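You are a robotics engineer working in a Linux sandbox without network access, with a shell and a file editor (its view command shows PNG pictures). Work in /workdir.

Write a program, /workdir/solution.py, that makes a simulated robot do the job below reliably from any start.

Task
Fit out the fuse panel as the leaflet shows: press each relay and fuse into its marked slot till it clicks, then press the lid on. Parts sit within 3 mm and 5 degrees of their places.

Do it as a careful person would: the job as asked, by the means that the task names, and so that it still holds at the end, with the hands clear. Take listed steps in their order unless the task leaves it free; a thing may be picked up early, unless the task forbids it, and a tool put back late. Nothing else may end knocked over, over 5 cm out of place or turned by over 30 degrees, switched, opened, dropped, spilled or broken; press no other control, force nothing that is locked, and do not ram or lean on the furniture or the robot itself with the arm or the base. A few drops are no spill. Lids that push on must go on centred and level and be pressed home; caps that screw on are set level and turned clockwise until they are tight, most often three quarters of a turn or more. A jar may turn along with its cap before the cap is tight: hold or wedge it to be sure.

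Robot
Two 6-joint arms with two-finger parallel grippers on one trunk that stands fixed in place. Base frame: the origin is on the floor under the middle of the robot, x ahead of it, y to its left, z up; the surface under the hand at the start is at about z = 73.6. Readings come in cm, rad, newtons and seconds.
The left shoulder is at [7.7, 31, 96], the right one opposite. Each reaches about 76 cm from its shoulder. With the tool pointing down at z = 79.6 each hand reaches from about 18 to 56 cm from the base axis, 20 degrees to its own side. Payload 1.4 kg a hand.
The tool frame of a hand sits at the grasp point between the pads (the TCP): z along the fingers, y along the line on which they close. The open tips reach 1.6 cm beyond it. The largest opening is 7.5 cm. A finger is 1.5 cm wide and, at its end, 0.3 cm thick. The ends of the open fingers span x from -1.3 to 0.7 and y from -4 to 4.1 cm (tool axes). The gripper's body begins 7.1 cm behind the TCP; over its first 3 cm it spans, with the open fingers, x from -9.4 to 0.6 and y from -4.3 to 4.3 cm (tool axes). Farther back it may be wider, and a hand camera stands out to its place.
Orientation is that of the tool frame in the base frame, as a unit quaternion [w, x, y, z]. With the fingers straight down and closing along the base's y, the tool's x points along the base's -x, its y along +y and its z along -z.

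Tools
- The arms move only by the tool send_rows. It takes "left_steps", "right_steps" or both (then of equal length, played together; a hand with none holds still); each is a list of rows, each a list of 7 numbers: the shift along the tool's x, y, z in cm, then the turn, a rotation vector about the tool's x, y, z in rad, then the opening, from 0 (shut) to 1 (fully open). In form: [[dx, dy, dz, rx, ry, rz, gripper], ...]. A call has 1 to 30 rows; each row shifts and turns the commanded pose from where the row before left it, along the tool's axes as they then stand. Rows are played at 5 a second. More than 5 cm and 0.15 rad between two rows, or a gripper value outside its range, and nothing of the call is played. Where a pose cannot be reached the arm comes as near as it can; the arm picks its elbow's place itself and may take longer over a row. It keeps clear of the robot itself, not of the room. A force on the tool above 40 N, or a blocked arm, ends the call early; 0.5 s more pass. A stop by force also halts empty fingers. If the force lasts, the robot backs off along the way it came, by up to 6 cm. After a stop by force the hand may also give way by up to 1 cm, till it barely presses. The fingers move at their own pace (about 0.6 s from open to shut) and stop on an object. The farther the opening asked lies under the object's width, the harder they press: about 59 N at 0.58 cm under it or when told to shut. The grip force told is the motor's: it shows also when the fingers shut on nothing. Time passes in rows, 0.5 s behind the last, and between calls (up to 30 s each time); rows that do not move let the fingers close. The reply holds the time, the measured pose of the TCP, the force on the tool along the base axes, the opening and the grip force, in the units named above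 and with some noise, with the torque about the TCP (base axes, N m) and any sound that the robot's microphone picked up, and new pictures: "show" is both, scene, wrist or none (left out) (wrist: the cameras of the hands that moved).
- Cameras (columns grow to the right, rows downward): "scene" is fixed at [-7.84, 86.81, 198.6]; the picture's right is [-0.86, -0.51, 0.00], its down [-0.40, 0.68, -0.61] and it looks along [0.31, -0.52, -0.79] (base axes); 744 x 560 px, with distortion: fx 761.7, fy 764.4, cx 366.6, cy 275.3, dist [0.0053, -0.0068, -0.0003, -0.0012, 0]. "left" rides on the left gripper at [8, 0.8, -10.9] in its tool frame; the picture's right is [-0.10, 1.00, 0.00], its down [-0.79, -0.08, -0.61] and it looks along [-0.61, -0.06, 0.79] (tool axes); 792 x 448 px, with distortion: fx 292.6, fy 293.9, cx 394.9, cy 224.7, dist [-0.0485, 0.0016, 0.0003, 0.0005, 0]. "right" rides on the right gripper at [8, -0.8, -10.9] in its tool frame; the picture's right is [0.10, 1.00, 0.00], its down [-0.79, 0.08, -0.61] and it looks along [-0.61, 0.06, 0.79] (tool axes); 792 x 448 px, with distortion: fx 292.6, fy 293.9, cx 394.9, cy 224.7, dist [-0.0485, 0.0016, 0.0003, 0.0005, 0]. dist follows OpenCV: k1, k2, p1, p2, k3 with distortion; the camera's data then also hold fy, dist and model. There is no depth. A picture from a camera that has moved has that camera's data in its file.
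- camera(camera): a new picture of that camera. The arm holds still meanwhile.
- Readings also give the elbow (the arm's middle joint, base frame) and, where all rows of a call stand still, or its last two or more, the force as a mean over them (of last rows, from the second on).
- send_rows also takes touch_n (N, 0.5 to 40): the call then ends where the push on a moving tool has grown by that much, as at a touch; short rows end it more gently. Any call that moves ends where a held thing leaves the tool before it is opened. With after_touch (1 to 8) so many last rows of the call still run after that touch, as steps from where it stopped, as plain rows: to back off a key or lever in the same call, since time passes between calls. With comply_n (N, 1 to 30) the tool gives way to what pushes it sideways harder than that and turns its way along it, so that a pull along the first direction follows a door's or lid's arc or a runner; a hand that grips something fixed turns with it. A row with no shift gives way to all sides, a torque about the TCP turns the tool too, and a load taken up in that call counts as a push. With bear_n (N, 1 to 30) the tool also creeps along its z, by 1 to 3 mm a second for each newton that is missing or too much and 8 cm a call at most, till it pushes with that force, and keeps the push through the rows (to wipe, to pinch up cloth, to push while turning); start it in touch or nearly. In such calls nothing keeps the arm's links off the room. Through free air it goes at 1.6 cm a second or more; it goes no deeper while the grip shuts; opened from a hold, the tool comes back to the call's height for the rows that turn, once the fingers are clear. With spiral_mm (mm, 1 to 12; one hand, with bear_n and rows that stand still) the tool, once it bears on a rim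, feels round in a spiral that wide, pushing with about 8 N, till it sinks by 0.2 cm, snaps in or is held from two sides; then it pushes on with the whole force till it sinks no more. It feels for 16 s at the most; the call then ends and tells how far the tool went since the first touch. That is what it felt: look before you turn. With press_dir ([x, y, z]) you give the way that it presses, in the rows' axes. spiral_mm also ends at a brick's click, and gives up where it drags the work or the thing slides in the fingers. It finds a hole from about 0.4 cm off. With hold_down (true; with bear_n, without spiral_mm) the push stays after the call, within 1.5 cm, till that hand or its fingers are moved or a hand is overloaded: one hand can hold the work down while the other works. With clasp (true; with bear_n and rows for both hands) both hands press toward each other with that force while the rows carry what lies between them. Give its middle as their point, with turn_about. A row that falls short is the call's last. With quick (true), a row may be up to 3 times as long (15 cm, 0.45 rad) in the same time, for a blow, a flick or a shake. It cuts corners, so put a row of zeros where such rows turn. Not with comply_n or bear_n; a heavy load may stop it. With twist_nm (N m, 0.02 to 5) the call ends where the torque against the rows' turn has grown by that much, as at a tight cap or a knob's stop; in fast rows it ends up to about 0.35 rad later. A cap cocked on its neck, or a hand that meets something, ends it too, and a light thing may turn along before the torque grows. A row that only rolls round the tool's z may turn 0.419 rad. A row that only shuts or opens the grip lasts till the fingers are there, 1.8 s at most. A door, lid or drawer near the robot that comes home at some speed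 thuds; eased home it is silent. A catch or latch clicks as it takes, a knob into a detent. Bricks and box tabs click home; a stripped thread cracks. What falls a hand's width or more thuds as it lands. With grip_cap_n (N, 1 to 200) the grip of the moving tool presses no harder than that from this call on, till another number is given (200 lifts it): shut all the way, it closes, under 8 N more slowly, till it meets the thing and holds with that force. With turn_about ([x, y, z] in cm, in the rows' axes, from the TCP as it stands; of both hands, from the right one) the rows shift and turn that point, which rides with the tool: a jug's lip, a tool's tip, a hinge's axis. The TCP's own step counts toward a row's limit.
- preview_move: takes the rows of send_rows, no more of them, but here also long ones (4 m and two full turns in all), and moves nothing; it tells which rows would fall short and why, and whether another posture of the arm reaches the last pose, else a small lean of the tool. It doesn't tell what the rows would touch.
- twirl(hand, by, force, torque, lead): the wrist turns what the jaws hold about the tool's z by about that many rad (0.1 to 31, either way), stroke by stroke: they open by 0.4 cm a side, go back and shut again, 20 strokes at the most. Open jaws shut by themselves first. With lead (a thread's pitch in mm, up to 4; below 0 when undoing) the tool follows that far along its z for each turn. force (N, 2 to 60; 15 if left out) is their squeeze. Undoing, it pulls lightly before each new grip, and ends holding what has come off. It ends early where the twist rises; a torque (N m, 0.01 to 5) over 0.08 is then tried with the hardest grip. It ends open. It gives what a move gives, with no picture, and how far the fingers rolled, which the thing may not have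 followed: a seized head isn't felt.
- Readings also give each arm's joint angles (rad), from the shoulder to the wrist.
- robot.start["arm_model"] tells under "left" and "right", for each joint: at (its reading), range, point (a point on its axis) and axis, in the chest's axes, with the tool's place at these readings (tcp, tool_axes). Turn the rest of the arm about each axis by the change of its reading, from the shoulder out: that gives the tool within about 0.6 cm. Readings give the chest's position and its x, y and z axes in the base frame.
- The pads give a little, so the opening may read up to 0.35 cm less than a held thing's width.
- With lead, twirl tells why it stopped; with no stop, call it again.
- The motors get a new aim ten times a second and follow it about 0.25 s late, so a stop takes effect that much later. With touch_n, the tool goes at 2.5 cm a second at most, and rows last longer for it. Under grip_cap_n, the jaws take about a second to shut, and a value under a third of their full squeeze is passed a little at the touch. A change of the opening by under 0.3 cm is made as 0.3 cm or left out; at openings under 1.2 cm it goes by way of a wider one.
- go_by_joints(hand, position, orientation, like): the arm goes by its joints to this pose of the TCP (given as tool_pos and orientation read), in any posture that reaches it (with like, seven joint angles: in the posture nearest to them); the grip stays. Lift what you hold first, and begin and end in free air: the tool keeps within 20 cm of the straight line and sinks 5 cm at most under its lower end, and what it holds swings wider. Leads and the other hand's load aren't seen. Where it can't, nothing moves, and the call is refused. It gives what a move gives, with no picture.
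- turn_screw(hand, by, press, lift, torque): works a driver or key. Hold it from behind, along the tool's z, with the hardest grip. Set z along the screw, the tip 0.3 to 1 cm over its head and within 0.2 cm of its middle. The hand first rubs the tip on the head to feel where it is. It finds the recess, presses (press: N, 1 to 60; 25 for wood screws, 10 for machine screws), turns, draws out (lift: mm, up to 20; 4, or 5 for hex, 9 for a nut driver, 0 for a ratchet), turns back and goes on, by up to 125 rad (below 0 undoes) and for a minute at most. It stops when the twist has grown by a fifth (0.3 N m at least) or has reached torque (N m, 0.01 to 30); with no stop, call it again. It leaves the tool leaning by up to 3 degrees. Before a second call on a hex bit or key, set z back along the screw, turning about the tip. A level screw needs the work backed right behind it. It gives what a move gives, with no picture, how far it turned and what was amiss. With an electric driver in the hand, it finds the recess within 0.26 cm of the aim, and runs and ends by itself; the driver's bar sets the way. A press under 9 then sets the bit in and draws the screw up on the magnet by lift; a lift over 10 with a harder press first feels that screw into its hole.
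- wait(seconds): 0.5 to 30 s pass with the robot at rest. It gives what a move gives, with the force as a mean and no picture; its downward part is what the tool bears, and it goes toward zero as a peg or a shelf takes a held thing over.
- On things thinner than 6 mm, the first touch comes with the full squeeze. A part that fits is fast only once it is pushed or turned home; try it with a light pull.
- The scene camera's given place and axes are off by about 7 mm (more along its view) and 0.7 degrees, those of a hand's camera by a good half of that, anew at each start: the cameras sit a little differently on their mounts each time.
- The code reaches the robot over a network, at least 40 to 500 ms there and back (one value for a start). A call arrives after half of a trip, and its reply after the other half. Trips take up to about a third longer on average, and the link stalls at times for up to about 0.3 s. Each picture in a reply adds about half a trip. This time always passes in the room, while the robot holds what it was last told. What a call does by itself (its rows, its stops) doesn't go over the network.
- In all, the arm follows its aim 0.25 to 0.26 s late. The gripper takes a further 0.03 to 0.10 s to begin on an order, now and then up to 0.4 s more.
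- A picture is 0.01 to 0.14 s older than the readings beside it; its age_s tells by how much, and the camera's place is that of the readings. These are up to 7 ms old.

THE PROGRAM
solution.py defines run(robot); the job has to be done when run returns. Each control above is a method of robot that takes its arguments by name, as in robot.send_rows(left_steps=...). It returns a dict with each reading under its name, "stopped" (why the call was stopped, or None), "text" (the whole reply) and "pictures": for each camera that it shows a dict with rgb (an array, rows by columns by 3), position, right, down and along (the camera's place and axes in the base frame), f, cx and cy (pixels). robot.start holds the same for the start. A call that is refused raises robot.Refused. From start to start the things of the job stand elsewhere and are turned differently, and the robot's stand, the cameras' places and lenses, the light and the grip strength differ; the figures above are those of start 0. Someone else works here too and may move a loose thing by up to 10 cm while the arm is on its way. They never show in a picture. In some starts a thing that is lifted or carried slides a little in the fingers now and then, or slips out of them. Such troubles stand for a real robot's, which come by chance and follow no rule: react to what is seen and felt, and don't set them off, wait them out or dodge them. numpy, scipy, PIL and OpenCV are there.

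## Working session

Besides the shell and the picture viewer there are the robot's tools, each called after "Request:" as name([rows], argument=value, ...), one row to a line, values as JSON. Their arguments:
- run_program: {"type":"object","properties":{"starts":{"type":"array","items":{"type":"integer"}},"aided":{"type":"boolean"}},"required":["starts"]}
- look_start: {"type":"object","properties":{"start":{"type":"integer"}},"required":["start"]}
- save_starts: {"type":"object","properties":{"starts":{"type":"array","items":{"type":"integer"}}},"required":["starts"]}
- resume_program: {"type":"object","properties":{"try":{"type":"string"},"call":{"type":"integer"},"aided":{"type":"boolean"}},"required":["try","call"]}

Start 0 reads:
clock: 0.0
left_tool_pos: [27.01, 45.32, 96.44]
left_orientation: [-0.003, -0.001, 1.0, 0.006]
left_wrist_force: [-0.6, -1.0, -1.2]
left_moment: [0.01, 0.01, 0.02]
left_width: 7.51
left_grip_force: 0.1
left_joint angles: [-0.536, 0.094, 0.0, 1.789, 1.257, 1.583, -0.534]
left_elbow: [9.88, 32.31, 122.3]
right_tool_pos: [31.23, -11.6, 96.62]
right_orientation: [0.0, -0.001, 1.0, 0.004]
right_wrist_force: [0.0, -0.2, 0.0]
right_moment: [0.0, -0.01, -0.03]
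right_width: 7.51
right_grip_force: 0.0
right_joint angles: [0.553, 0.291, 0.0, 1.545, 1.302, 1.564, 0.552]
right_elbow: [14.2, -24.99, 121.3]
chest position: [-0.01, -0.01, 96.01]
chest axes: [[1.0, 0.0, 0.0], [0.0, 1.0, 0.0], [0.0, 0.0, 1.0]]
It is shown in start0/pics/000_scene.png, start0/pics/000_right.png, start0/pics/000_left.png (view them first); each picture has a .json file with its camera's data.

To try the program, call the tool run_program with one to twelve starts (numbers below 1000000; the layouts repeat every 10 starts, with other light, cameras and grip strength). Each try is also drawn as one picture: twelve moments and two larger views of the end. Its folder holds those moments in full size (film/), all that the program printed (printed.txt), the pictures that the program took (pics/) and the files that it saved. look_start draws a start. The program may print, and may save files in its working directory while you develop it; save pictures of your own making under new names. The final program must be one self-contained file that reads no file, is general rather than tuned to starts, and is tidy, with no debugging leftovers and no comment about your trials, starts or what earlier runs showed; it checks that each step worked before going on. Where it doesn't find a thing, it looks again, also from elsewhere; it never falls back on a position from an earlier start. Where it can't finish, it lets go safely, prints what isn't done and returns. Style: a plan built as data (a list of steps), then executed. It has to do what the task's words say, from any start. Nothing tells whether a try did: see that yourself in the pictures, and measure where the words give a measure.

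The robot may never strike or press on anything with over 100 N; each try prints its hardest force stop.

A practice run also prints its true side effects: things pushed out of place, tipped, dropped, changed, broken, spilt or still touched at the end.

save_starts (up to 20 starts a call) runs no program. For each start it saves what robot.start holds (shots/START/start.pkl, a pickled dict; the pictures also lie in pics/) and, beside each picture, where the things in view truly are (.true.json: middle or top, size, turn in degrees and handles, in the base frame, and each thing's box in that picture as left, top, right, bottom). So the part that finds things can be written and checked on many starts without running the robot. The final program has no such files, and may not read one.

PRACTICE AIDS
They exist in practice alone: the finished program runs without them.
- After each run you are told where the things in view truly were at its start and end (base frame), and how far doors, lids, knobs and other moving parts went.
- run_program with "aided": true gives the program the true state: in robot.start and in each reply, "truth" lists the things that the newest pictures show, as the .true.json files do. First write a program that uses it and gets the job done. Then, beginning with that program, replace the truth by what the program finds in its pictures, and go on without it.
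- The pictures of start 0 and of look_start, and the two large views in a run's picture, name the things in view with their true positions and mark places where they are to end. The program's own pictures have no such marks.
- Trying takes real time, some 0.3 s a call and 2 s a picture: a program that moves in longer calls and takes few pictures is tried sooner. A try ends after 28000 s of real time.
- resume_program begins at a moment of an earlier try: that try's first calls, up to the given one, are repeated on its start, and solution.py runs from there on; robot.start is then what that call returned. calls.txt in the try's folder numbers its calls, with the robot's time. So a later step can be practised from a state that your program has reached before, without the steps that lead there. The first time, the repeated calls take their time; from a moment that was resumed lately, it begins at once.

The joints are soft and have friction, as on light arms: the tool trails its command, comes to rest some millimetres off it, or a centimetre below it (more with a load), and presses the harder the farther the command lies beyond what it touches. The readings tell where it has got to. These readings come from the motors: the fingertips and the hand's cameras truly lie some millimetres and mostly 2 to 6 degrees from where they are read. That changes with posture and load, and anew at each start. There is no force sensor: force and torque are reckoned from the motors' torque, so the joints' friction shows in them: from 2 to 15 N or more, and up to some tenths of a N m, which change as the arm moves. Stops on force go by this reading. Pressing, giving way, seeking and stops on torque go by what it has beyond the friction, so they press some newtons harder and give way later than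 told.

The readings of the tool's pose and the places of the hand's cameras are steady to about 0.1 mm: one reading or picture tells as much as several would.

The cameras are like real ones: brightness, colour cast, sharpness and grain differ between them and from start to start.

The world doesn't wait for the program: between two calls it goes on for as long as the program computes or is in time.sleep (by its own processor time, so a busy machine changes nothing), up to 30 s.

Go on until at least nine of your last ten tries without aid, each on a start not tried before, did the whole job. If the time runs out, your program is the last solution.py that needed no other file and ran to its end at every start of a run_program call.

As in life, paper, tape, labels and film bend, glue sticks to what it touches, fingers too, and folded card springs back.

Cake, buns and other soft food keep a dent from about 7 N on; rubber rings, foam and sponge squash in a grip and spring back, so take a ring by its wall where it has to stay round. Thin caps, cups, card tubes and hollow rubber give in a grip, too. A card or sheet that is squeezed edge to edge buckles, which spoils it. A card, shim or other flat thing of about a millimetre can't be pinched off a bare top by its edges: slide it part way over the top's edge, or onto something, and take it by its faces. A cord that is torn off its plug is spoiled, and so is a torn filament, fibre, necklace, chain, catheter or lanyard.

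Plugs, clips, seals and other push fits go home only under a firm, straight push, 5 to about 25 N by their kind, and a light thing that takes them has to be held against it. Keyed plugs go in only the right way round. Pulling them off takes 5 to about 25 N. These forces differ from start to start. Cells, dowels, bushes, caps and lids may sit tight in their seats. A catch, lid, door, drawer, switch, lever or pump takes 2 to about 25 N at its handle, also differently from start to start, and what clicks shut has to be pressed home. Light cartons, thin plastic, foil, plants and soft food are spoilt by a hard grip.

```bash
cd /workdir; ls -laR . | head -50; cat start0/pics/*.json; nproc; python3 -c "import cv2,scipy,numpy;print(cv2.__version__,scipy.__version__,numpy.__version__)"
```

```text
.:
total 16
drwxr-xr-x  4 agent agent 4096 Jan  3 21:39 .
drwxr-xr-x 22 root  root  4096 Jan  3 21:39 ..
drwxr-xr-x  2 agent agent 4096 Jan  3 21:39 pics
drwxr-xr-x  3 agent agent 4096 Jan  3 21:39 start0

./pics:
total 8
drwxr-xr-x 2 agent agent 4096 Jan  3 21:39 .
drwxr-xr-x 4 agent agent 4096 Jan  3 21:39 ..

./start0:
total 12
drwxr-xr-x 3 agent agent 4096 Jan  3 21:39 .
drwxr-xr-x 4 agent agent 4096 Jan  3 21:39 ..
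drwxr-xr-x 2 agent agent 4096 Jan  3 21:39 pics

./start0/pics:
total 1532
drwxr-xr-x 2 agent agent   4096 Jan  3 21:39 .
drwxr-xr-x 3 agent agent   4096 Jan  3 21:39 ..
-rw-r--r-- 1 agent agent    274 Jan  1  1970 000_left.json
-rw-r--r-- 1 agent agent 460309 Jan  1  1970 000_left.png
-rw-r--r-- 1 agent agent    273 Jan  1  1970 000_right.json
-rw-r--r-- 1 agent agent 417439 Jan  1  1970 000_right.png
-rw-r--r-- 1 agent agent    275 Jan  1  1970 000_scene.json
-rw-r--r-- 1 agent agent 665926 Jan  1  1970 000_scene.png
{"position": [19.19, 46.03, 107.43], "right": [0.094, 0.9955, 0.0117], "down": [0.7903, -0.0817, 0.6073], "along": [0.6055, -0.0478, -0.7944], "f": 292.6, "cx": 394.9, "cy": 224.7, "fy": 293.9, "dist": [-0.0485, 0.0016, 0.0003, 0.0005, 0], "model": "radial", "age_s": 0.031}{"position": [23.37, -12.52, 107.55], "right": [-0.1001, 0.9949, 0.0084], "down": [0.7871, 0.074, 0.6124], "along": [0.6086, 0.068, -0.7905], "f": 292.6, "cx": 394.9, "cy": 224.7, "fy": 293.9, "dist": [-0.0485, 0.0016, 0.0003, 0.0005, 0], "model": "radial", "age_s": 0.023}{"position": [-7.84, 86.81, 198.6], "right": [-0.8595, -0.5111, 0.0], "down": [-0.4047, 0.6807, -0.6106], "along": [0.312, -0.5248, -0.7919], "f": 761.7, "cx": 366.6, "cy": 275.3, "fy": 764.4, "dist": [0.0053, -0.0068, -0.0003, -0.0012, 0], "model": "radial", "age_s": 0.053}2
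4.12.0 1.16.1 2.3.5
```

View /workdir/start0/pics/000_scene.png

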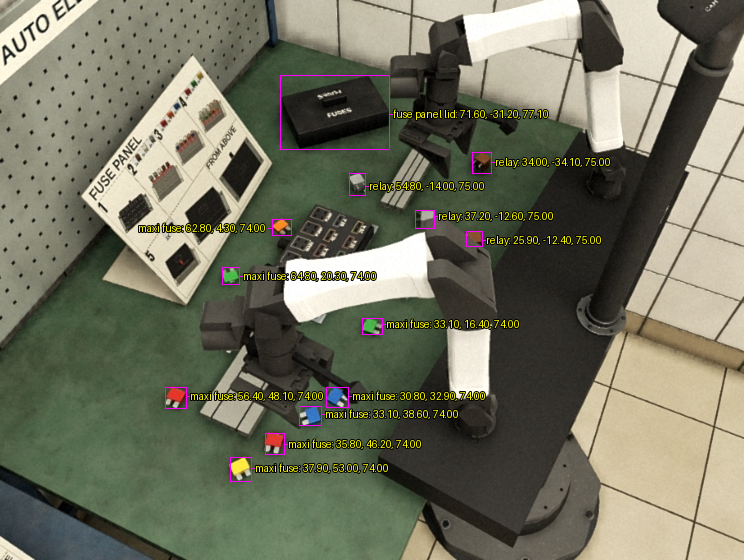

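View /workdir/start0/pics/000_right.png

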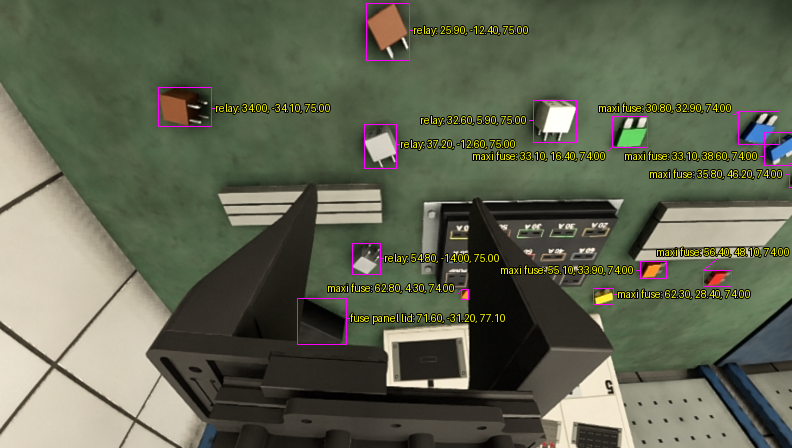

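View /workdir/start0/pics/000_left.png

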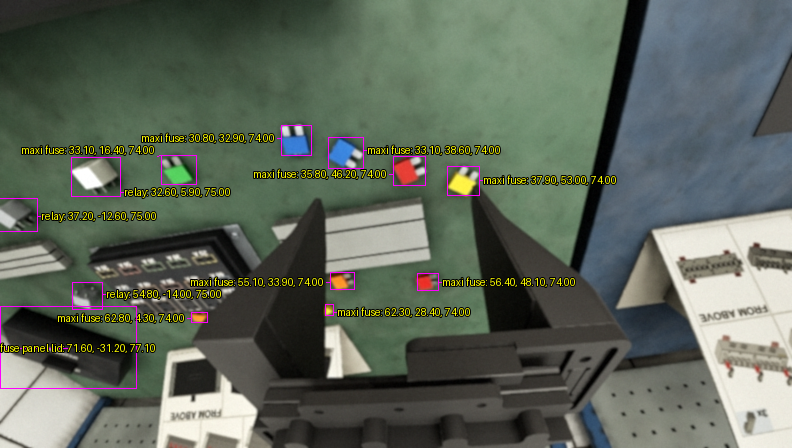

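Request:
save_starts(starts=[0,1,2,3,4,5,6,7,8,9,10,11,12,13,14,15,16,17,18,19])

```text
shots/0: start.pkl, pics/000_scene.true.json, pics/000_right.true.json, pics/000_left.true.json
shots/1: start.pkl, pics/000_scene.true.json, pics/000_right.true.json, pics/000_left.true.json
shots/2: start.pkl, pics/000_scene.true.json, pics/000_right.true.json, pics/000_left.true.json
shots/3: start.pkl, pics/000_scene.true.json, pics/000_right.true.json, pics/000_left.true.json
shots/4: start.pkl, pics/000_scene.true.json, pics/000_right.true.json, pics/000_left.true.json
shots/5: start.pkl, pics/000_scene.true.json, pics/000_right.true.json, pics/000_left.true.json
shots/6: start.pkl, pics/000_scene.true.json, pics/000_right.true.json, pics/000_left.true.json
shots/7: start.pkl, pics/000_scene.true.json, pics/000_right.true.json, pics/000_left.true.json
shots/8: start.pkl, pics/000_scene.true.json, pics/000_right.true.json, pics/000_left.true.json
shots/9: start.pkl, pics/000_scene.true.json, pics/000_right.true.json, pics/000_left.true.json
shots/10: start.pkl, pics/000_scene.true.json, pics/000_right.true.json, pics/000_left.true.json
shots/11: start.pkl, pics/000_scene.true.json, pics/000_right.true.json, pics/000_left.true.json
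shots/12: start.pkl, pics/000_scene.true.json, pics/000_right.true.json, pics/000_left.true.json
shots/13: start.pkl, pics/000_scene.true.json, pics/000_right.true.json, pics/000_left.true.json
shots/14: start.pkl, pics/000_scene.true.json, pics/000_right.true.json, pics/000_left.true.json
shots/15: start.pkl, pics/000_scene.true.json, pics/000_right.true.json, pics/000_left.true.json
shots/16: start.pkl, pics/000_scene.true.json, pics/000_right.true.json, pics/000_left.true.json
shots/17: start.pkl, pics/000_scene.true.json, pics/000_right.true.json, pics/000_left.true.json
shots/18: start.pkl, pics/000_scene.true.json, pics/000_right.true.json, pics/000_left.true.json
shots/19: start.pkl, pics/000_scene.true.json, pics/000_right.true.json, pics/000_left.true.json
```

```bash
cd /workdir; ls -la shots/0 shots/0/pics; cat shots/0/pics/000_scene.true.json; echo; python3 -c "
import pickle
d=pickle.load(open('shots/0/start.pkl','rb'))
for k,v in d.items():
    if k=='pictures':
        for c,p in v.items():
            print(c,{a:(b if a!='rgb' else b.shape) for a,b in p.items()})
    else: print(k,':',v)
"
```

```text
shots/0:
total 3320
drwxr-xr-x  3 agent agent    4096 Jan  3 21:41 .
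drwxr-xr-x 22 agent agent    4096 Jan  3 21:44 ..
drwxr-xr-x  2 agent agent    4096 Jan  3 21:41 pics
-rw-r--r--  1 agent agent 3383801 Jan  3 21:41 start.pkl

shots/0/pics:
total 1552
drwxr-xr-x 2 agent agent   4096 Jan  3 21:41 .
drwxr-xr-x 3 agent agent   4096 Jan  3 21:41 ..
-rw-r--r-- 1 agent agent    274 Jan  1  1970 000_left.json
-rw-r--r-- 1 agent agent 458807 Jan  1  1970 000_left.png
-rw-r--r-- 1 agent agent   2487 Jan  1  1970 000_left.true.json
-rw-r--r-- 1 agent agent    273 Jan  1  1970 000_right.json
-rw-r--r-- 1 agent agent 414099 Jan  1  1970 000_right.png
-rw-r--r-- 1 agent agent   2518 Jan  1  1970 000_right.true.json
-rw-r--r-- 1 agent agent    275 Jan  1  1970 000_scene.json
-rw-r--r-- 1 agent agent 674285 Jan  1  1970 000_scene.png
-rw-r--r-- 1 agent agent   2492 Jan  1  1970 000_scene.true.json
{"time_s": 0.0, "things": [{"name": "relay", "centre": [37.2, -12.6, 75.0], "size": [2.8, 2.8, 3.8], "yaw": 27.0, "tilt": 90, "foot_top_z": [73.6, 76.4], "box": [415, 210, 434, 228]}, {"name": "relay", "centre": [54.8, -14.0, 75.0], "size": [2.8, 2.8, 3.8], "yaw": 147.0, "tilt": 90, "foot_top_z": [73.6, 76.4], "box": [349, 173, 365, 195]}, {"name": "relay", "centre": [32.6, 5.9, 75.0], "size": [2.8, 2.8, 3.8], "yaw": 5.0, "tilt": 90, "foot_top_z": [73.6, 76.4]}, {"name": "relay", "centre": [34.0, -34.1, 75.0], "size": [2.8, 2.8, 3.8], "yaw": 79.0, "tilt": 90, "foot_top_z": [73.6, 76.4], "box": [472, 152, 491, 173]}, {"name": "relay", "centre": [25.9, -12.4, 75.0], "size": [2.8, 2.8, 3.8], "yaw": 34.0, "tilt": 90, "foot_top_z": [73.6, 76.4], "box": [466, 231, 482, 246]}, {"name": "maxi fuse", "centre": [33.1, 38.6, 74.0], "size": [2.9, 0.9, 3.3], "yaw": -39.0, "tilt": 90, "foot_top_z": [73.6, 74.5], "box": [299, 406, 321, 425]}, {"name": "maxi fuse", "centre":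 [62.8, 4.3, 74.0], "size": [2.9, 0.9, 3.3], "yaw": 76.0, "tilt": 90, "foot_top_z": [73.6, 74.5], "box": [272, 219, 291, 235]}, {"name": "maxi fuse", "centre": [35.8, 46.2, 74.0], "size": [2.9, 0.9, 3.3], "yaw": 20.0, "tilt": 90, "foot_top_z": [73.6, 74.5], "box": [265, 433, 284, 454]}, {"name": "maxi fuse", "centre": [55.1, 33.9, 74.0], "size": [2.9, 0.9, 3.3], "yaw": 12.0, "tilt": 90, "foot_top_z": [73.6, 74.5]}, {"name": "maxi fuse", "centre": [30.8, 32.9, 74.0], "size": [2.9, 0.9, 3.3], "yaw": 89.0, "tilt": 90, "foot_top_z": [73.6, 74.5], "box": [326, 387, 348, 407]}, {"name": "maxi fuse", "centre": [62.3, 28.4, 74.0], "size": [2.9, 0.9, 3.3], "yaw": 125.0, "tilt": 90, "foot_top_z": [73.6, 74.5]}, {"name": "maxi fuse", "centre": [64.8, 20.3, 74.0], "size": [2.9, 0.9, 3.3], "yaw": -127.0, "tilt": 90, "foot_top_z": [73.6, 74.5], "box": [222, 267, 239, 284]}, {"name": "maxi fuse", "centre": [33.1, 16.4, 74.0], "size": [2.9, 0.9, 3.3], "yaw": 99.0, "tilt": 90, "foot_top_z": [73.6, 74.5], "box": [362, 318, 382, 334]}, {"name": "maxi fuse", "centre": [56.4, 48.1, 74.0], "size": [2.9, 0.9, 3.3], "yaw": 10.0, "tilt": 90, "foot_top_z": [73.6, 74.5], "box": [165, 387, 186, 408]}, {"name": "maxi fuse", "centre": [37.9, 53.0, 74.0], "size": [2.9, 0.9, 3.3], "yaw": 59.0, "tilt": 90, "foot_top_z": [73.6, 74.5], "box": [230, 457, 251, 481]}, {"name": "fuse panel lid", "centre": [71.6, -31.2, 77.1], "size": [22.8, 14.0, 7.0], "yaw": 52.0, "tilt": 0, "foot_top_z": [73.6, 80.6], "box": [280, 75, 389, 149]}]}
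stopped : None
text : clock: 0.0
left_tool_pos: [27.01, 45.32, 96.44]
left_orientation: [-0.003, -0.001, 1.0, 0.006]
left_wrist_force: [-0.6, -1.0, -1.2]
left_moment: [0.01, 0.01, 0.02]
left_width: 7.51
left_grip_force: 0.1
left_joint angles: [-0.536, 0.094, 0.0, 1.789, 1.257, 1.583, -0.534]
left_elbow: [9.88, 32.31, 122.3]
right_tool_pos: [31.23, -11.6, 96.62]
right_orientation: [0.0, -0.001, 1.0, 0.004]
right_wrist_force: [0.0, -0.2, 0.0]
right_moment: [0.0, -0.01, -0.03]
right_width: 7.51
right_grip_force: 0.0
right_joint angles: [0.553, 0.291, 0.0, 1.545, 1.302, 1.564, 0.552]
right_elbow: [14.2, -24.99, 121.3]
chest position: [-0.01, -0.01, 96.01]
chest axes: [[1.0, 0.0, 0.0], [0.0, 1.0, 0.0], [0.0, 0.0, 1.0]]
clock : 0.0
left_tool_pos : [27.01, 45.32, 96.44]
left_orientation : [-0.003, -0.001, 1.0, 0.006]
left_wrist_force : [-0.6, -1.0, -1.2]
left_moment : [0.01, 0.01, 0.02]
left_width : 7.51
left_grip_force : 0.1
left_joint angles : [-0.536, 0.094, 0.0, 1.789, 1.257, 1.583, -0.534]
left_elbow : [9.88, 32.31, 122.3]
right_tool_pos : [31.23, -11.6, 96.62]
right_orientation : [0.0, -0.001, 1.0, 0.004]
right_wrist_force : [0.0, -0.2, 0.0]
right_moment : [0.0, -0.01, -0.03]
right_width : 7.51
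right_grip_force : 0.0
right_joint angles : [0.553, 0.291, 0.0, 1.545, 1.302, 1.564, 0.552]
right_elbow : [14.2, -24.99, 121.3]
chest position : [-0.01, -0.01, 96.01]
chest axes : [[1.0, 0.0, 0.0], [0.0, 1.0, 0.0], [0.0, 0.0, 1.0]]
scene {'position': array([ -7.84,  86.81, 198.6 ]), 'right': array([-0.8595, -0.5111,  0.    ]), 'down': array([-0.4047,  0.6807, -0.6106]), 'along': array([ 0.312 , -0.5248, -0.7919]), 'f': 761.7, 'cx': 366.6, 'cy': 275.3, 'fy': 764.4, 'dist': array([ 0.0053, -0.0068, -0.0003, -0.0012,  0.    ]), 'model': 'radial', 'age_s': 0.053, 'rgb': (560, 744, 3)}
right {'position': array([ 23.37, -12.52, 107.55]), 'right': array([-0.1001,  0.9949,  0.0084]), 'down': array([0.7871, 0.074 , 0.6124]), 'along': array([ 0.6086,  0.068 , -0.7905]), 'f': 292.6, 'cx': 394.9, 'cy': 224.7, 'fy': 293.9, 'dist': array([-0.0485,  0.0016,  0.0003,  0.0005,  0.    ]), 'model': 'radial', 'age_s': 0.023, 'rgb': (448, 792, 3)}
left {'position': array([ 19.19,  46.03, 107.43]), 'right': array([0.094 , 0.9955, 0.0117]), 'down': array([ 0.7903, -0.0817,  0.6073]), 'along': array([ 0.6055, -0.0478, -0.7944]), 'f': 292.6, 'cx': 394.9, 'cy': 224.7, 'fy': 293.9, 'dist': array([-0.0485,  0.0016,  0.0003,  0.0005,  0.    ]), 'model': 'radial', 'age_s': 0.031, 'rgb': (448, 792, 3)}
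arm_model : {'left': {'at': [-0.53564, 0.09407, 0.0, 1.78949, 1.25611, 1.58354, -0.53372], 'range': [[-2.58309, 3.01942], [-1.53589, 2.05949], [0.0, 0.0], [0.03491, 3.05433], [-1.53589, 1.53589], [0.03491, 3.10669], [-2.05949, 2.05949]], 'point': [[6.0, 30.0, -4.09], [7.72, 31.02, 0.0], [7.72, 31.02, 0.0], [9.85, 32.28, 26.28], [31.49, 45.12, 24.46], [34.89, 47.15, 17.06], [31.48, 45.18, 13.53]], 'axis': [[0.0, 0.0, -1.0], [-0.5104, 0.8599, 0.0], [0.0, 0.0, 0.0], [-0.5104, 0.8599, 0.0], [-0.5104, 0.8599, 0.0], [0.8599, 0.5104, 0.002], [0.0048, -0.0119, 0.9999]], 'slides': [False, False, False, False, False, False, False], 'tcp': [27.02, 45.32, 0.45], 'tool_axes': [[-1.0, -0.002, 0.0047], [-0.0019, 0.9999, 0.0119], [-0.0048, 0.0119, -0.9999]]}, 'right': {'at': [0.55257, 0.29182, 0.0, 1.54462, 1.30149, 1.56347, 0.551], 'range': [[-2.58309, 3.01942], [-1.53589, 2.05949], [0.0, 0.0], [0.03491, 3.05433], [-1.53589, 1.53589], [0.03491, 3.10669], [-2.05949, 2.05949]], 'point': [[6.0, -30.0, -4.09], [7.7, -28.95, 0.0], [7.7, -28.95, 0.0], [14.17, -24.96, 25.28], [35.63, -11.73, 24.64], [39.01, -9.64, 17.26], [35.65, -11.68, 13.71]], 'axis': [[0.0, 0.0, 1.0], [-0.5249, 0.8512, 0.0], [0.0, 0.0, 0.0], [-0.5249, 0.8512, 0.0], [-0.5249, 0.8512, 0.0], [-0.8512, -0.5249, -0.0036], [-0.0007, 0.0081, -1.0]], 'slides': [False, False, False, False, False, False, False], 'tcp': [31.24, -11.59, 0.62], 'tool_axes': [[-1.0, -0.0016, 0.0007], [-0.0016, 1.0, 0.0081], [-0.0007, 0.0081, -1.0]]}}
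```

View /workdir/shots/0/pics/000_scene.png

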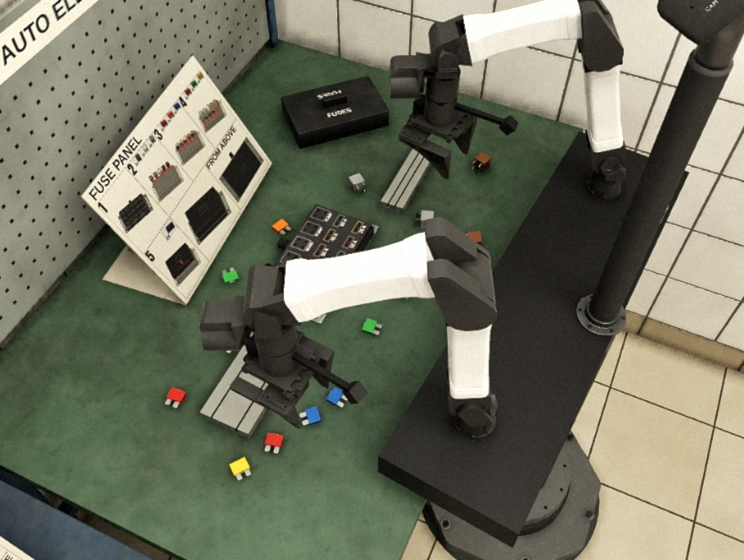

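```bash
cd /workdir; mkdir -p v; python3 -c "
import cv2,numpy as np
for n,ss in enumerate([(1,2,3,4),(5,6,7,8),(9,10,11,12)]):
    ims=[cv2.imread(f'shots/{s}/pics/000_scene.png') for s in ss]
    print([i.shape for i in ims])
    ims=[cv2.resize(i,(744,560)) for i in ims]
    cv2.imwrite(f'v/m{n}.png',np.vstack([np.hstack(ims[:2]),np.hstack(ims[2:])]))
"
python3 - <<'E'
import json,pickle
for s in range(20):
    d=pickle.load(open(f'/workdir/shots/{s}/start.pkl','rb'))
    th={}
    for c in ('scene','left','right'):
        for t in json.load(open(f'/workdir/shots/{s}/pics/000_{c}.true.json'))['things']:
            th[(t['name'],tuple(t['centre']))]=t
    print(s,d['left_tool_pos'],d['right_tool_pos'],d['chest position'],d['pictures']['scene']['position'],d['pictures']['scene']['f'],d['pictures']['left']['f'],d['pictures']['left']['rgb'].shape)
    if s<11:
      for n in sorted(set(k[0] for k in th)):
        print('   ',n,[t['size'] for k,t in th.items() if k[0]==n][0],[(*t['centre'],t['yaw'],t['tilt']) for k,t in th.items() if k[0]==n])
E
```

```text
[(560, 744, 3), (560, 744, 3), (560, 744, 3), (560, 744, 3)]
[(560, 744, 3), (560, 744, 3), (560, 744, 3), (560, 744, 3)]
[(560, 744, 3), (560, 744, 3), (560, 744, 3), (560, 744, 3)]
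0 [27.01, 45.32, 96.44] [31.23, -11.6, 96.62] [-0.01, -0.01, 96.01] [ -7.84  86.81 198.6 ] 761.7 292.6 (448, 792, 3)
    fuse panel lid [22.8, 14.0, 7.0] [(71.6, -31.2, 77.1, 52.0, 0)]
    maxi fuse [2.9, 0.9, 3.3] [(33.1, 38.6, 74.0, -39.0, 90), (62.8, 4.3, 74.0, 76.0, 90), (35.8, 46.2, 74.0, 20.0, 90), (55.1, 33.9, 74.0, 12.0, 90), (30.8, 32.9, 74.0, 89.0, 90), (62.3, 28.4, 74.0, 125.0, 90), (64.8, 20.3, 74.0, -127.0, 90), (33.1, 16.4, 74.0, 99.0, 90), (56.4, 48.1, 74.0, 10.0, 90), (37.9, 53.0, 74.0, 59.0, 90)]
    relay [2.8, 2.8, 3.8] [(37.2, -12.6, 75.0, 27.0, 90), (54.8, -14.0, 75.0, 147.0, 90), (32.6, 5.9, 75.0, 5.0, 90), (34.0, -34.1, 75.0, 79.0, 90), (25.9, -12.4, 75.0, 34.0, 90)]
1 [27.29, -2.78, 98.06] [24.98, -36.51, 102.92] [-0.01, 0.01, 96.0] [ 85.21  27.46 179.17] 578.0 292.6 (448, 792, 3)
    fuse panel lid [22.8, 14.0, 7.0] [(24.9, -70.9, 78.5, 42.0, 0)]
    maxi fuse [2.9, 0.9, 3.3] [(66.8, -0.4, 75.4, -131.0, 90), (66.3, -45.6, 75.4, -47.0, 90), (90.4, -4.1, 75.4, 13.0, 90), (83.6, -34.4, 75.4, 57.0, 90), (77.6, -30.6, 75.4, -31.0, 90), (55.4, -14.6, 75.4, -114.0, 90), (82.3, -5.7, 75.4, -125.0, 90), (47.7, -8.2, 75.4, -133.0, 90), (49.0, -22.7, 75.4, 112.0, 90), (63.3, -6.5, 75.4, 125.0, 90)]
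    relay [2.8, 2.8, 3.8] [(41.9, -23.2, 76.4, 117.0, 90), (34.1, -53.5, 76.4, 109.0, 90), (9.1, -54.3, 76.4, 167.0, 90), (36.1, -30.8, 76.4, -131.0, 90), (33.9, -45.2, 76.4, -164.0, 90)]
2 [28.89, 16.36, 100.7] [25.52, -9.48, 100.36] [0.02, -0.01, 96.02] [-12.3   73.84 194.25] 761.7 292.6 (448, 792, 3)
    fuse panel lid [22.8, 14.0, 7.0] [(64.0, -30.3, 77.8, 96.0, 0)]
    maxi fuse [2.9, 0.9, 3.3] [(67.2, -4.5, 74.7, -4.0, 90), (54.7, 19.0, 74.7, 167.0, 90), (70.7, 31.8, 74.7, -97.0, 90), (61.1, 27.0, 74.7, 154.0, 90), (37.7, 11.1, 74.7, 102.0, 90), (26.7, 9.8, 74.7, 3.0, 90), (63.4, 13.6, 74.7, -16.0, 90), (41.0, 19.0, 74.7, 96.0, 90), (61.0, 21.6, 74.7, 175.0, 90), (26.9, 43.6, 74.7, -27.0, 90)]
    relay [2.8, 2.8, 3.8] [(30.0, -20.1, 75.7, -12.0, 90), (48.4, -12.9, 76.0, -88.0, 96), (31.3, -29.7, 75.7, -85.0, 90), (35.6, 3.1, 75.7, 49.0, 90), (32.3, -3.8, 75.7, -63.0, 90)]
3 [26.62, 45.57, 100.74] [29.65, -15.47, 98.76] [0.0, -0.01, 96.01] [ 22.99  70.88 159.15] 660.7 292.6 (448, 792, 3)
    fuse panel lid [22.8, 14.0, 7.0] [(54.8, -43.8, 77.1, -96.0, 0)]
    maxi fuse [2.9, 0.9, 3.3] [(36.5, 6.0, 74.0, 100.0, 90), (61.0, 38.2, 74.0, 94.0, 90), (36.6, 37.7, 74.0, -22.0, 90), (69.6, 15.6, 74.0, -88.0, 90), (57.4, 29.9, 74.0, 82.0, 90), (27.2, 15.3, 74.0, -12.0, 90), (62.5, 12.3, 74.0, -10.0, 90), (43.2, 8.2, 74.0, -142.0, 90), (64.9, -12.7, 74.0, 99.0, 90), (65.3, 2.6, 74.0, -64.0, 90)]
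    relay [2.8, 2.8, 3.8] [(60.9, -24.9, 75.0, -143.0, 90), (21.8, -31.7, 75.0, -157.0, 90), (20.8, -39.2, 75.0, -144.0, 90), (28.1, -10.7, 75.0, -27.0, 90), (50.3, -27.6, 75.1, -131.0, 80)]
4 [15.89, 54.06, 101.93] [27.26, 2.53, 97.71] [0.0, 0.01, 96.01] [-30.19  46.14 176.27] 594.7 292.6 (448, 792, 3)
    fuse panel lid [22.8, 14.0, 7.0] [(75.6, 50.1, 78.2, -5.0, 0)]
    fuse stand [21.0, 10.0, 1.8] [(6.4, 69.3, 75.6, -30.0, 0)]
    maxi fuse [2.9, 0.9, 3.3] [(18.9, 74.8, 75.2, -83.0, 90), (37.5, 39.0, 75.2, -123.0, 90), (24.2, 42.0, 75.2, 34.0, 90), (1.8, 49.7, 75.2, -70.0, 90), (39.1, 69.1, 75.2, 49.0, 90), (12.4, 47.0, 75.2, 8.0, 90), (19.6, 89.3, 75.2, -7.0, 90), (11.7, 91.0, 75.2, -58.0, 90), (14.5, 53.9, 75.2, 158.0, 90), (20.7, 48.5, 75.2, -114.0, 90)]
    relay [2.8, 2.8, 3.8] [(74.2, 29.6, 76.1, -105.0, 90), (51.9, 49.5, 76.1, 136.0, 90), (44.0, 44.1, 76.4, -16.0, 92), (29.4, 37.7, 76.1, -78.0, 90)]
5 [29.93, 40.56, 100.23] [32.85, -21.84, 96.24] [0.01, 0.02, 96.0] [-38.09  84.6  135.28] 761.7 292.6 (448, 792, 3)
    fuse panel lid [22.8, 14.0, 7.0] [(53.8, -32.8, 76.8, -89.0, 0)]
    maxi fuse [2.9, 0.9, 3.3] [(37.9, 1.1, 73.7, -68.0, 90), (34.9, -16.3, 73.7, 126.0, 90), (36.9, 9.2, 73.7, -174.0, 90), (61.6, 12.7, 73.7, 17.0, 90), (57.0, 18.6, 73.7, 71.0, 90), (31.6, 21.7, 73.7, 51.0, 90), (50.7, 12.1, 73.7, 61.0, 90), (61.1, 4.8, 73.7, -5.0, 90), (68.4, 27.7, 73.7, -104.0, 90), (58.3, 28.0, 73.7, -44.0, 90)]
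    relay [2.8, 2.8, 3.8] [(48.6, -55.3, 74.7, -41.0, 90), (35.5, -5.1, 74.7, 137.0, 90), (26.5, -17.8, 74.7, -51.0, 90), (62.3, -16.7, 74.7, 171.0, 90), (42.5, -18.6, 74.9, -91.0, 96)]
6 [31.4, 35.39, 95.81] [32.43, -39.39, 96.2] [-0.0, -0.01, 96.01] [ 42.11  63.41 153.47] 535.0 292.6 (448, 792, 3)
    fuse panel lid [22.8, 14.0, 7.0] [(61.5, -50.8, 76.7, -5.0, 0)]
    maxi fuse [2.9, 0.9, 3.3] [(36.2, -11.8, 73.7, -8.0, 90), (36.9, -3.6, 73.7, 18.0, 90), (56.8, 29.6, 73.7, -10.0, 90), (66.7, -12.7, 73.7, 34.0, 90), (71.3, 1.7, 73.7, 132.0, 90), (60.7, -2.3, 73.7, 91.0, 90), (59.5, -28.4, 73.7, 101.0, 90), (62.5, 3.9, 73.7, 96.0, 90), (45.6, 23.8, 73.7, -117.0, 90), (47.0, -2.1, 73.7, 79.0, 90)]
    relay [2.8, 2.8, 3.8] [(28.8, -45.6, 74.6, -131.0, 90), (28.6, -55.7, 74.6, 110.0, 90), (33.6, -34.0, 74.6, 7.0, 90), (28.0, -63.8, 74.6, 160.0, 90), (39.4, -66.1, 74.6, -1.0, 90)]
7 [29.85, 14.92, 100.13] [24.87, -11.09, 102.5] [0.0, 0.01, 96.0] [ -4.41  74.19 198.29] 723.4 292.6 (448, 792, 3)
    fuse panel lid [22.8, 14.0, 7.0] [(63.6, -29.2, 77.2, -67.0, 0)]
    maxi fuse [2.9, 0.9, 3.3] [(37.8, 19.4, 74.1, 148.0, 90), (37.7, 48.9, 74.1, -29.0, 90), (58.9, 43.9, 74.1, 107.0, 90), (25.5, 20.9, 74.1, 20.0, 90), (39.0, 0.5, 74.1, 26.0, 90), (54.3, 24.0, 74.1, 74.0, 90), (35.4, 29.8, 74.1, 117.0, 90), (54.0, 50.0, 74.1, 157.0, 90), (62.7, 14.4, 74.1, 62.0, 90), (26.8, 15.3, 74.1, 58.0, 90)]
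    relay [2.8, 2.8, 3.8] [(38.4, -7.6, 75.1, 97.0, 90), (33.5, -30.3, 75.1, 173.0, 90), (31.8, -21.8, 75.1, 0.0, 90), (47.0, -42.8, 75.1, -142.0, 90), (38.3, 6.6, 75.1, -126.0, 90)]
8 [28.07, 43.89, 97.51] [24.18, -48.61, 97.45] [-0.02, -0.0, 96.0] [  5.13  44.99 163.85] 644.1 292.6 (448, 792, 3)
    fuse panel lid [22.8, 14.0, 7.0] [(73.3, -30.6, 78.0, 87.0, 0)]
    maxi fuse [2.9, 0.9, 3.3] [(86.5, 23.8, 75.0, 17.0, 90), (47.9, -14.7, 75.0, 95.0, 90), (82.5, 30.7, 75.0, 43.0, 90), (76.0, 16.6, 75.0, -124.0, 90), (56.0, 20.8, 75.0, -104.0, 90), (80.7, 7.3, 75.0, -125.0, 90), (65.0, 13.4, 75.2, 44.0, 84), (55.9, 6.5, 75.0, -18.0, 90), (86.6, 15.2, 75.0, 180.0, 90), (43.3, 18.9, 75.0, -21.0, 90)]
    relay [2.8, 2.8, 3.8] [(62.7, -17.9, 75.9, -46.0, 90), (46.4, -2.4, 75.9, -97.0, 90), (68.1, -50.8, 75.9, -10.0, 90), (54.6, -14.8, 75.9, -18.0, 90), (49.4, -28.7, 75.9, -71.0, 90)]
9 [29.25, 16.31, 101.88] [26.32, -7.09, 96.83] [0.0, 0.01, 96.01] [ -0.21  83.37 144.78] 732.1 292.6 (448, 792, 3)
    fuse panel lid [22.8, 14.0, 7.0] [(74.8, -26.0, 77.4, -142.0, 0)]
    maxi fuse [2.9, 0.9, 3.3] [(28.5, 11.9, 74.3, 128.0, 90), (59.7, 19.2, 74.3, -169.0, 90), (56.9, 37.5, 74.3, -80.0, 90), (30.7, 18.5, 74.3, 99.0, 90), (33.8, 4.4, 74.3, -55.0, 90), (30.9, 26.2, 74.3, 153.0, 90), (29.8, 40.0, 74.3, 160.0, 90), (49.7, 46.9, 74.3, 19.0, 90), (60.8, 26.7, 74.3, 68.0, 90), (35.8, 13.4, 74.3, 39.0, 90)]
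    relay [2.8, 2.8, 3.8] [(31.6, -24.8, 75.3, 26.0, 90), (64.6, 3.5, 75.3, 136.0, 90), (56.8, -25.8, 75.3, 13.0, 90), (63.5, 12.2, 75.3, -8.0, 90), (37.0, -5.9, 75.3, 15.0, 90)]
10 [26.79, 45.33, 95.94] [34.03, -19.94, 96.12] [0.02, -0.0, 95.99] [ 18.19   8.51 197.75] 645.9 292.6 (448, 792, 3)
    fuse panel lid [22.8, 14.0, 7.0] [(71.6, -31.2, 76.6, 52.0, 0)]
    maxi fuse [2.9, 0.9, 3.3] [(33.1, 38.6, 73.6, -39.0, 90), (62.8, 4.3, 73.6, 76.0, 90), (35.8, 46.2, 73.6, 20.0, 90), (55.1, 33.9, 73.6, 12.0, 90), (30.8, 32.9, 73.6, 89.0, 90), (62.3, 28.4, 73.6, 125.0, 90), (64.8, 20.3, 73.6, -127.0, 90), (33.1, 16.4, 73.6, 99.0, 90), (56.4, 48.1, 73.6, 10.0, 90), (37.9, 53.0, 73.6, 59.0, 90)]
    relay [2.8, 2.8, 3.8] [(37.2, -12.6, 74.5, 27.0, 90), (54.8, -14.0, 74.5, 147.0, 90), (32.6, 5.9, 74.5, 5.0, 90), (34.0, -34.1, 74.5, 79.0, 90), (25.9, -12.4, 74.5, 34.0, 90)]
11 [29.75, 40.43, 96.81] [29.4, -26.38, 99.82] [-0.01, -0.01, 96.01] [ 24.46  56.75 176.49] 610.5 292.6 (448, 792, 3)
12 [25.96, 46.9, 97.81] [31.52, -11.44, 97.95] [-0.01, -0.0, 96.0] [ 41.22 -12.71 192.11] 594.8 292.6 (448, 792, 3)
13 [31.22, 12.2, 96.13] [30.22, -14.36, 102.33] [-0.0, -0.01, 96.02] [ 36.29  81.54 146.35] 629.5 292.6 (448, 792, 3)
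14 [32.29, 23.08, 97.14] [31.99, -9.85, 97.11] [0.01, 0.0, 96.01] [  5.38  62.57 175.93] 588.7 292.6 (448, 792, 3)
15 [26.05, 46.41, 101.04] [31.8, -10.44, 97.39] [0.01, 0.0, 96.01] [ -0.9   -5.1  214.76] 761.7 292.6 (448, 792, 3)
16 [24.78, 47.93, 97.17] [26.63, -6.32, 97.29] [0.0, -0.01, 95.99] [ 31.08  73.26 172.39] 612.9 292.6 (448, 792, 3)
17 [34.87, 18.44, 96.21] [25.44, -9.69, 100.84] [0.0, 0.01, 95.99] [ 14.89  76.47 155.17] 580.0 292.6 (448, 792, 3)
18 [29.7, 40.77, 96.68] [29.45, -26.25, 102.14] [-0.0, 0.01, 96.0] [ 15.63  43.46 169.62] 729.1 292.6 (448, 792, 3)
19 [33.59, 20.98, 97.14] [26.38, -7.17, 97.1] [0.0, 0.01, 95.99] [-26.86 130.75 203.3 ] 761.7 292.6 (448, 792, 3)
```

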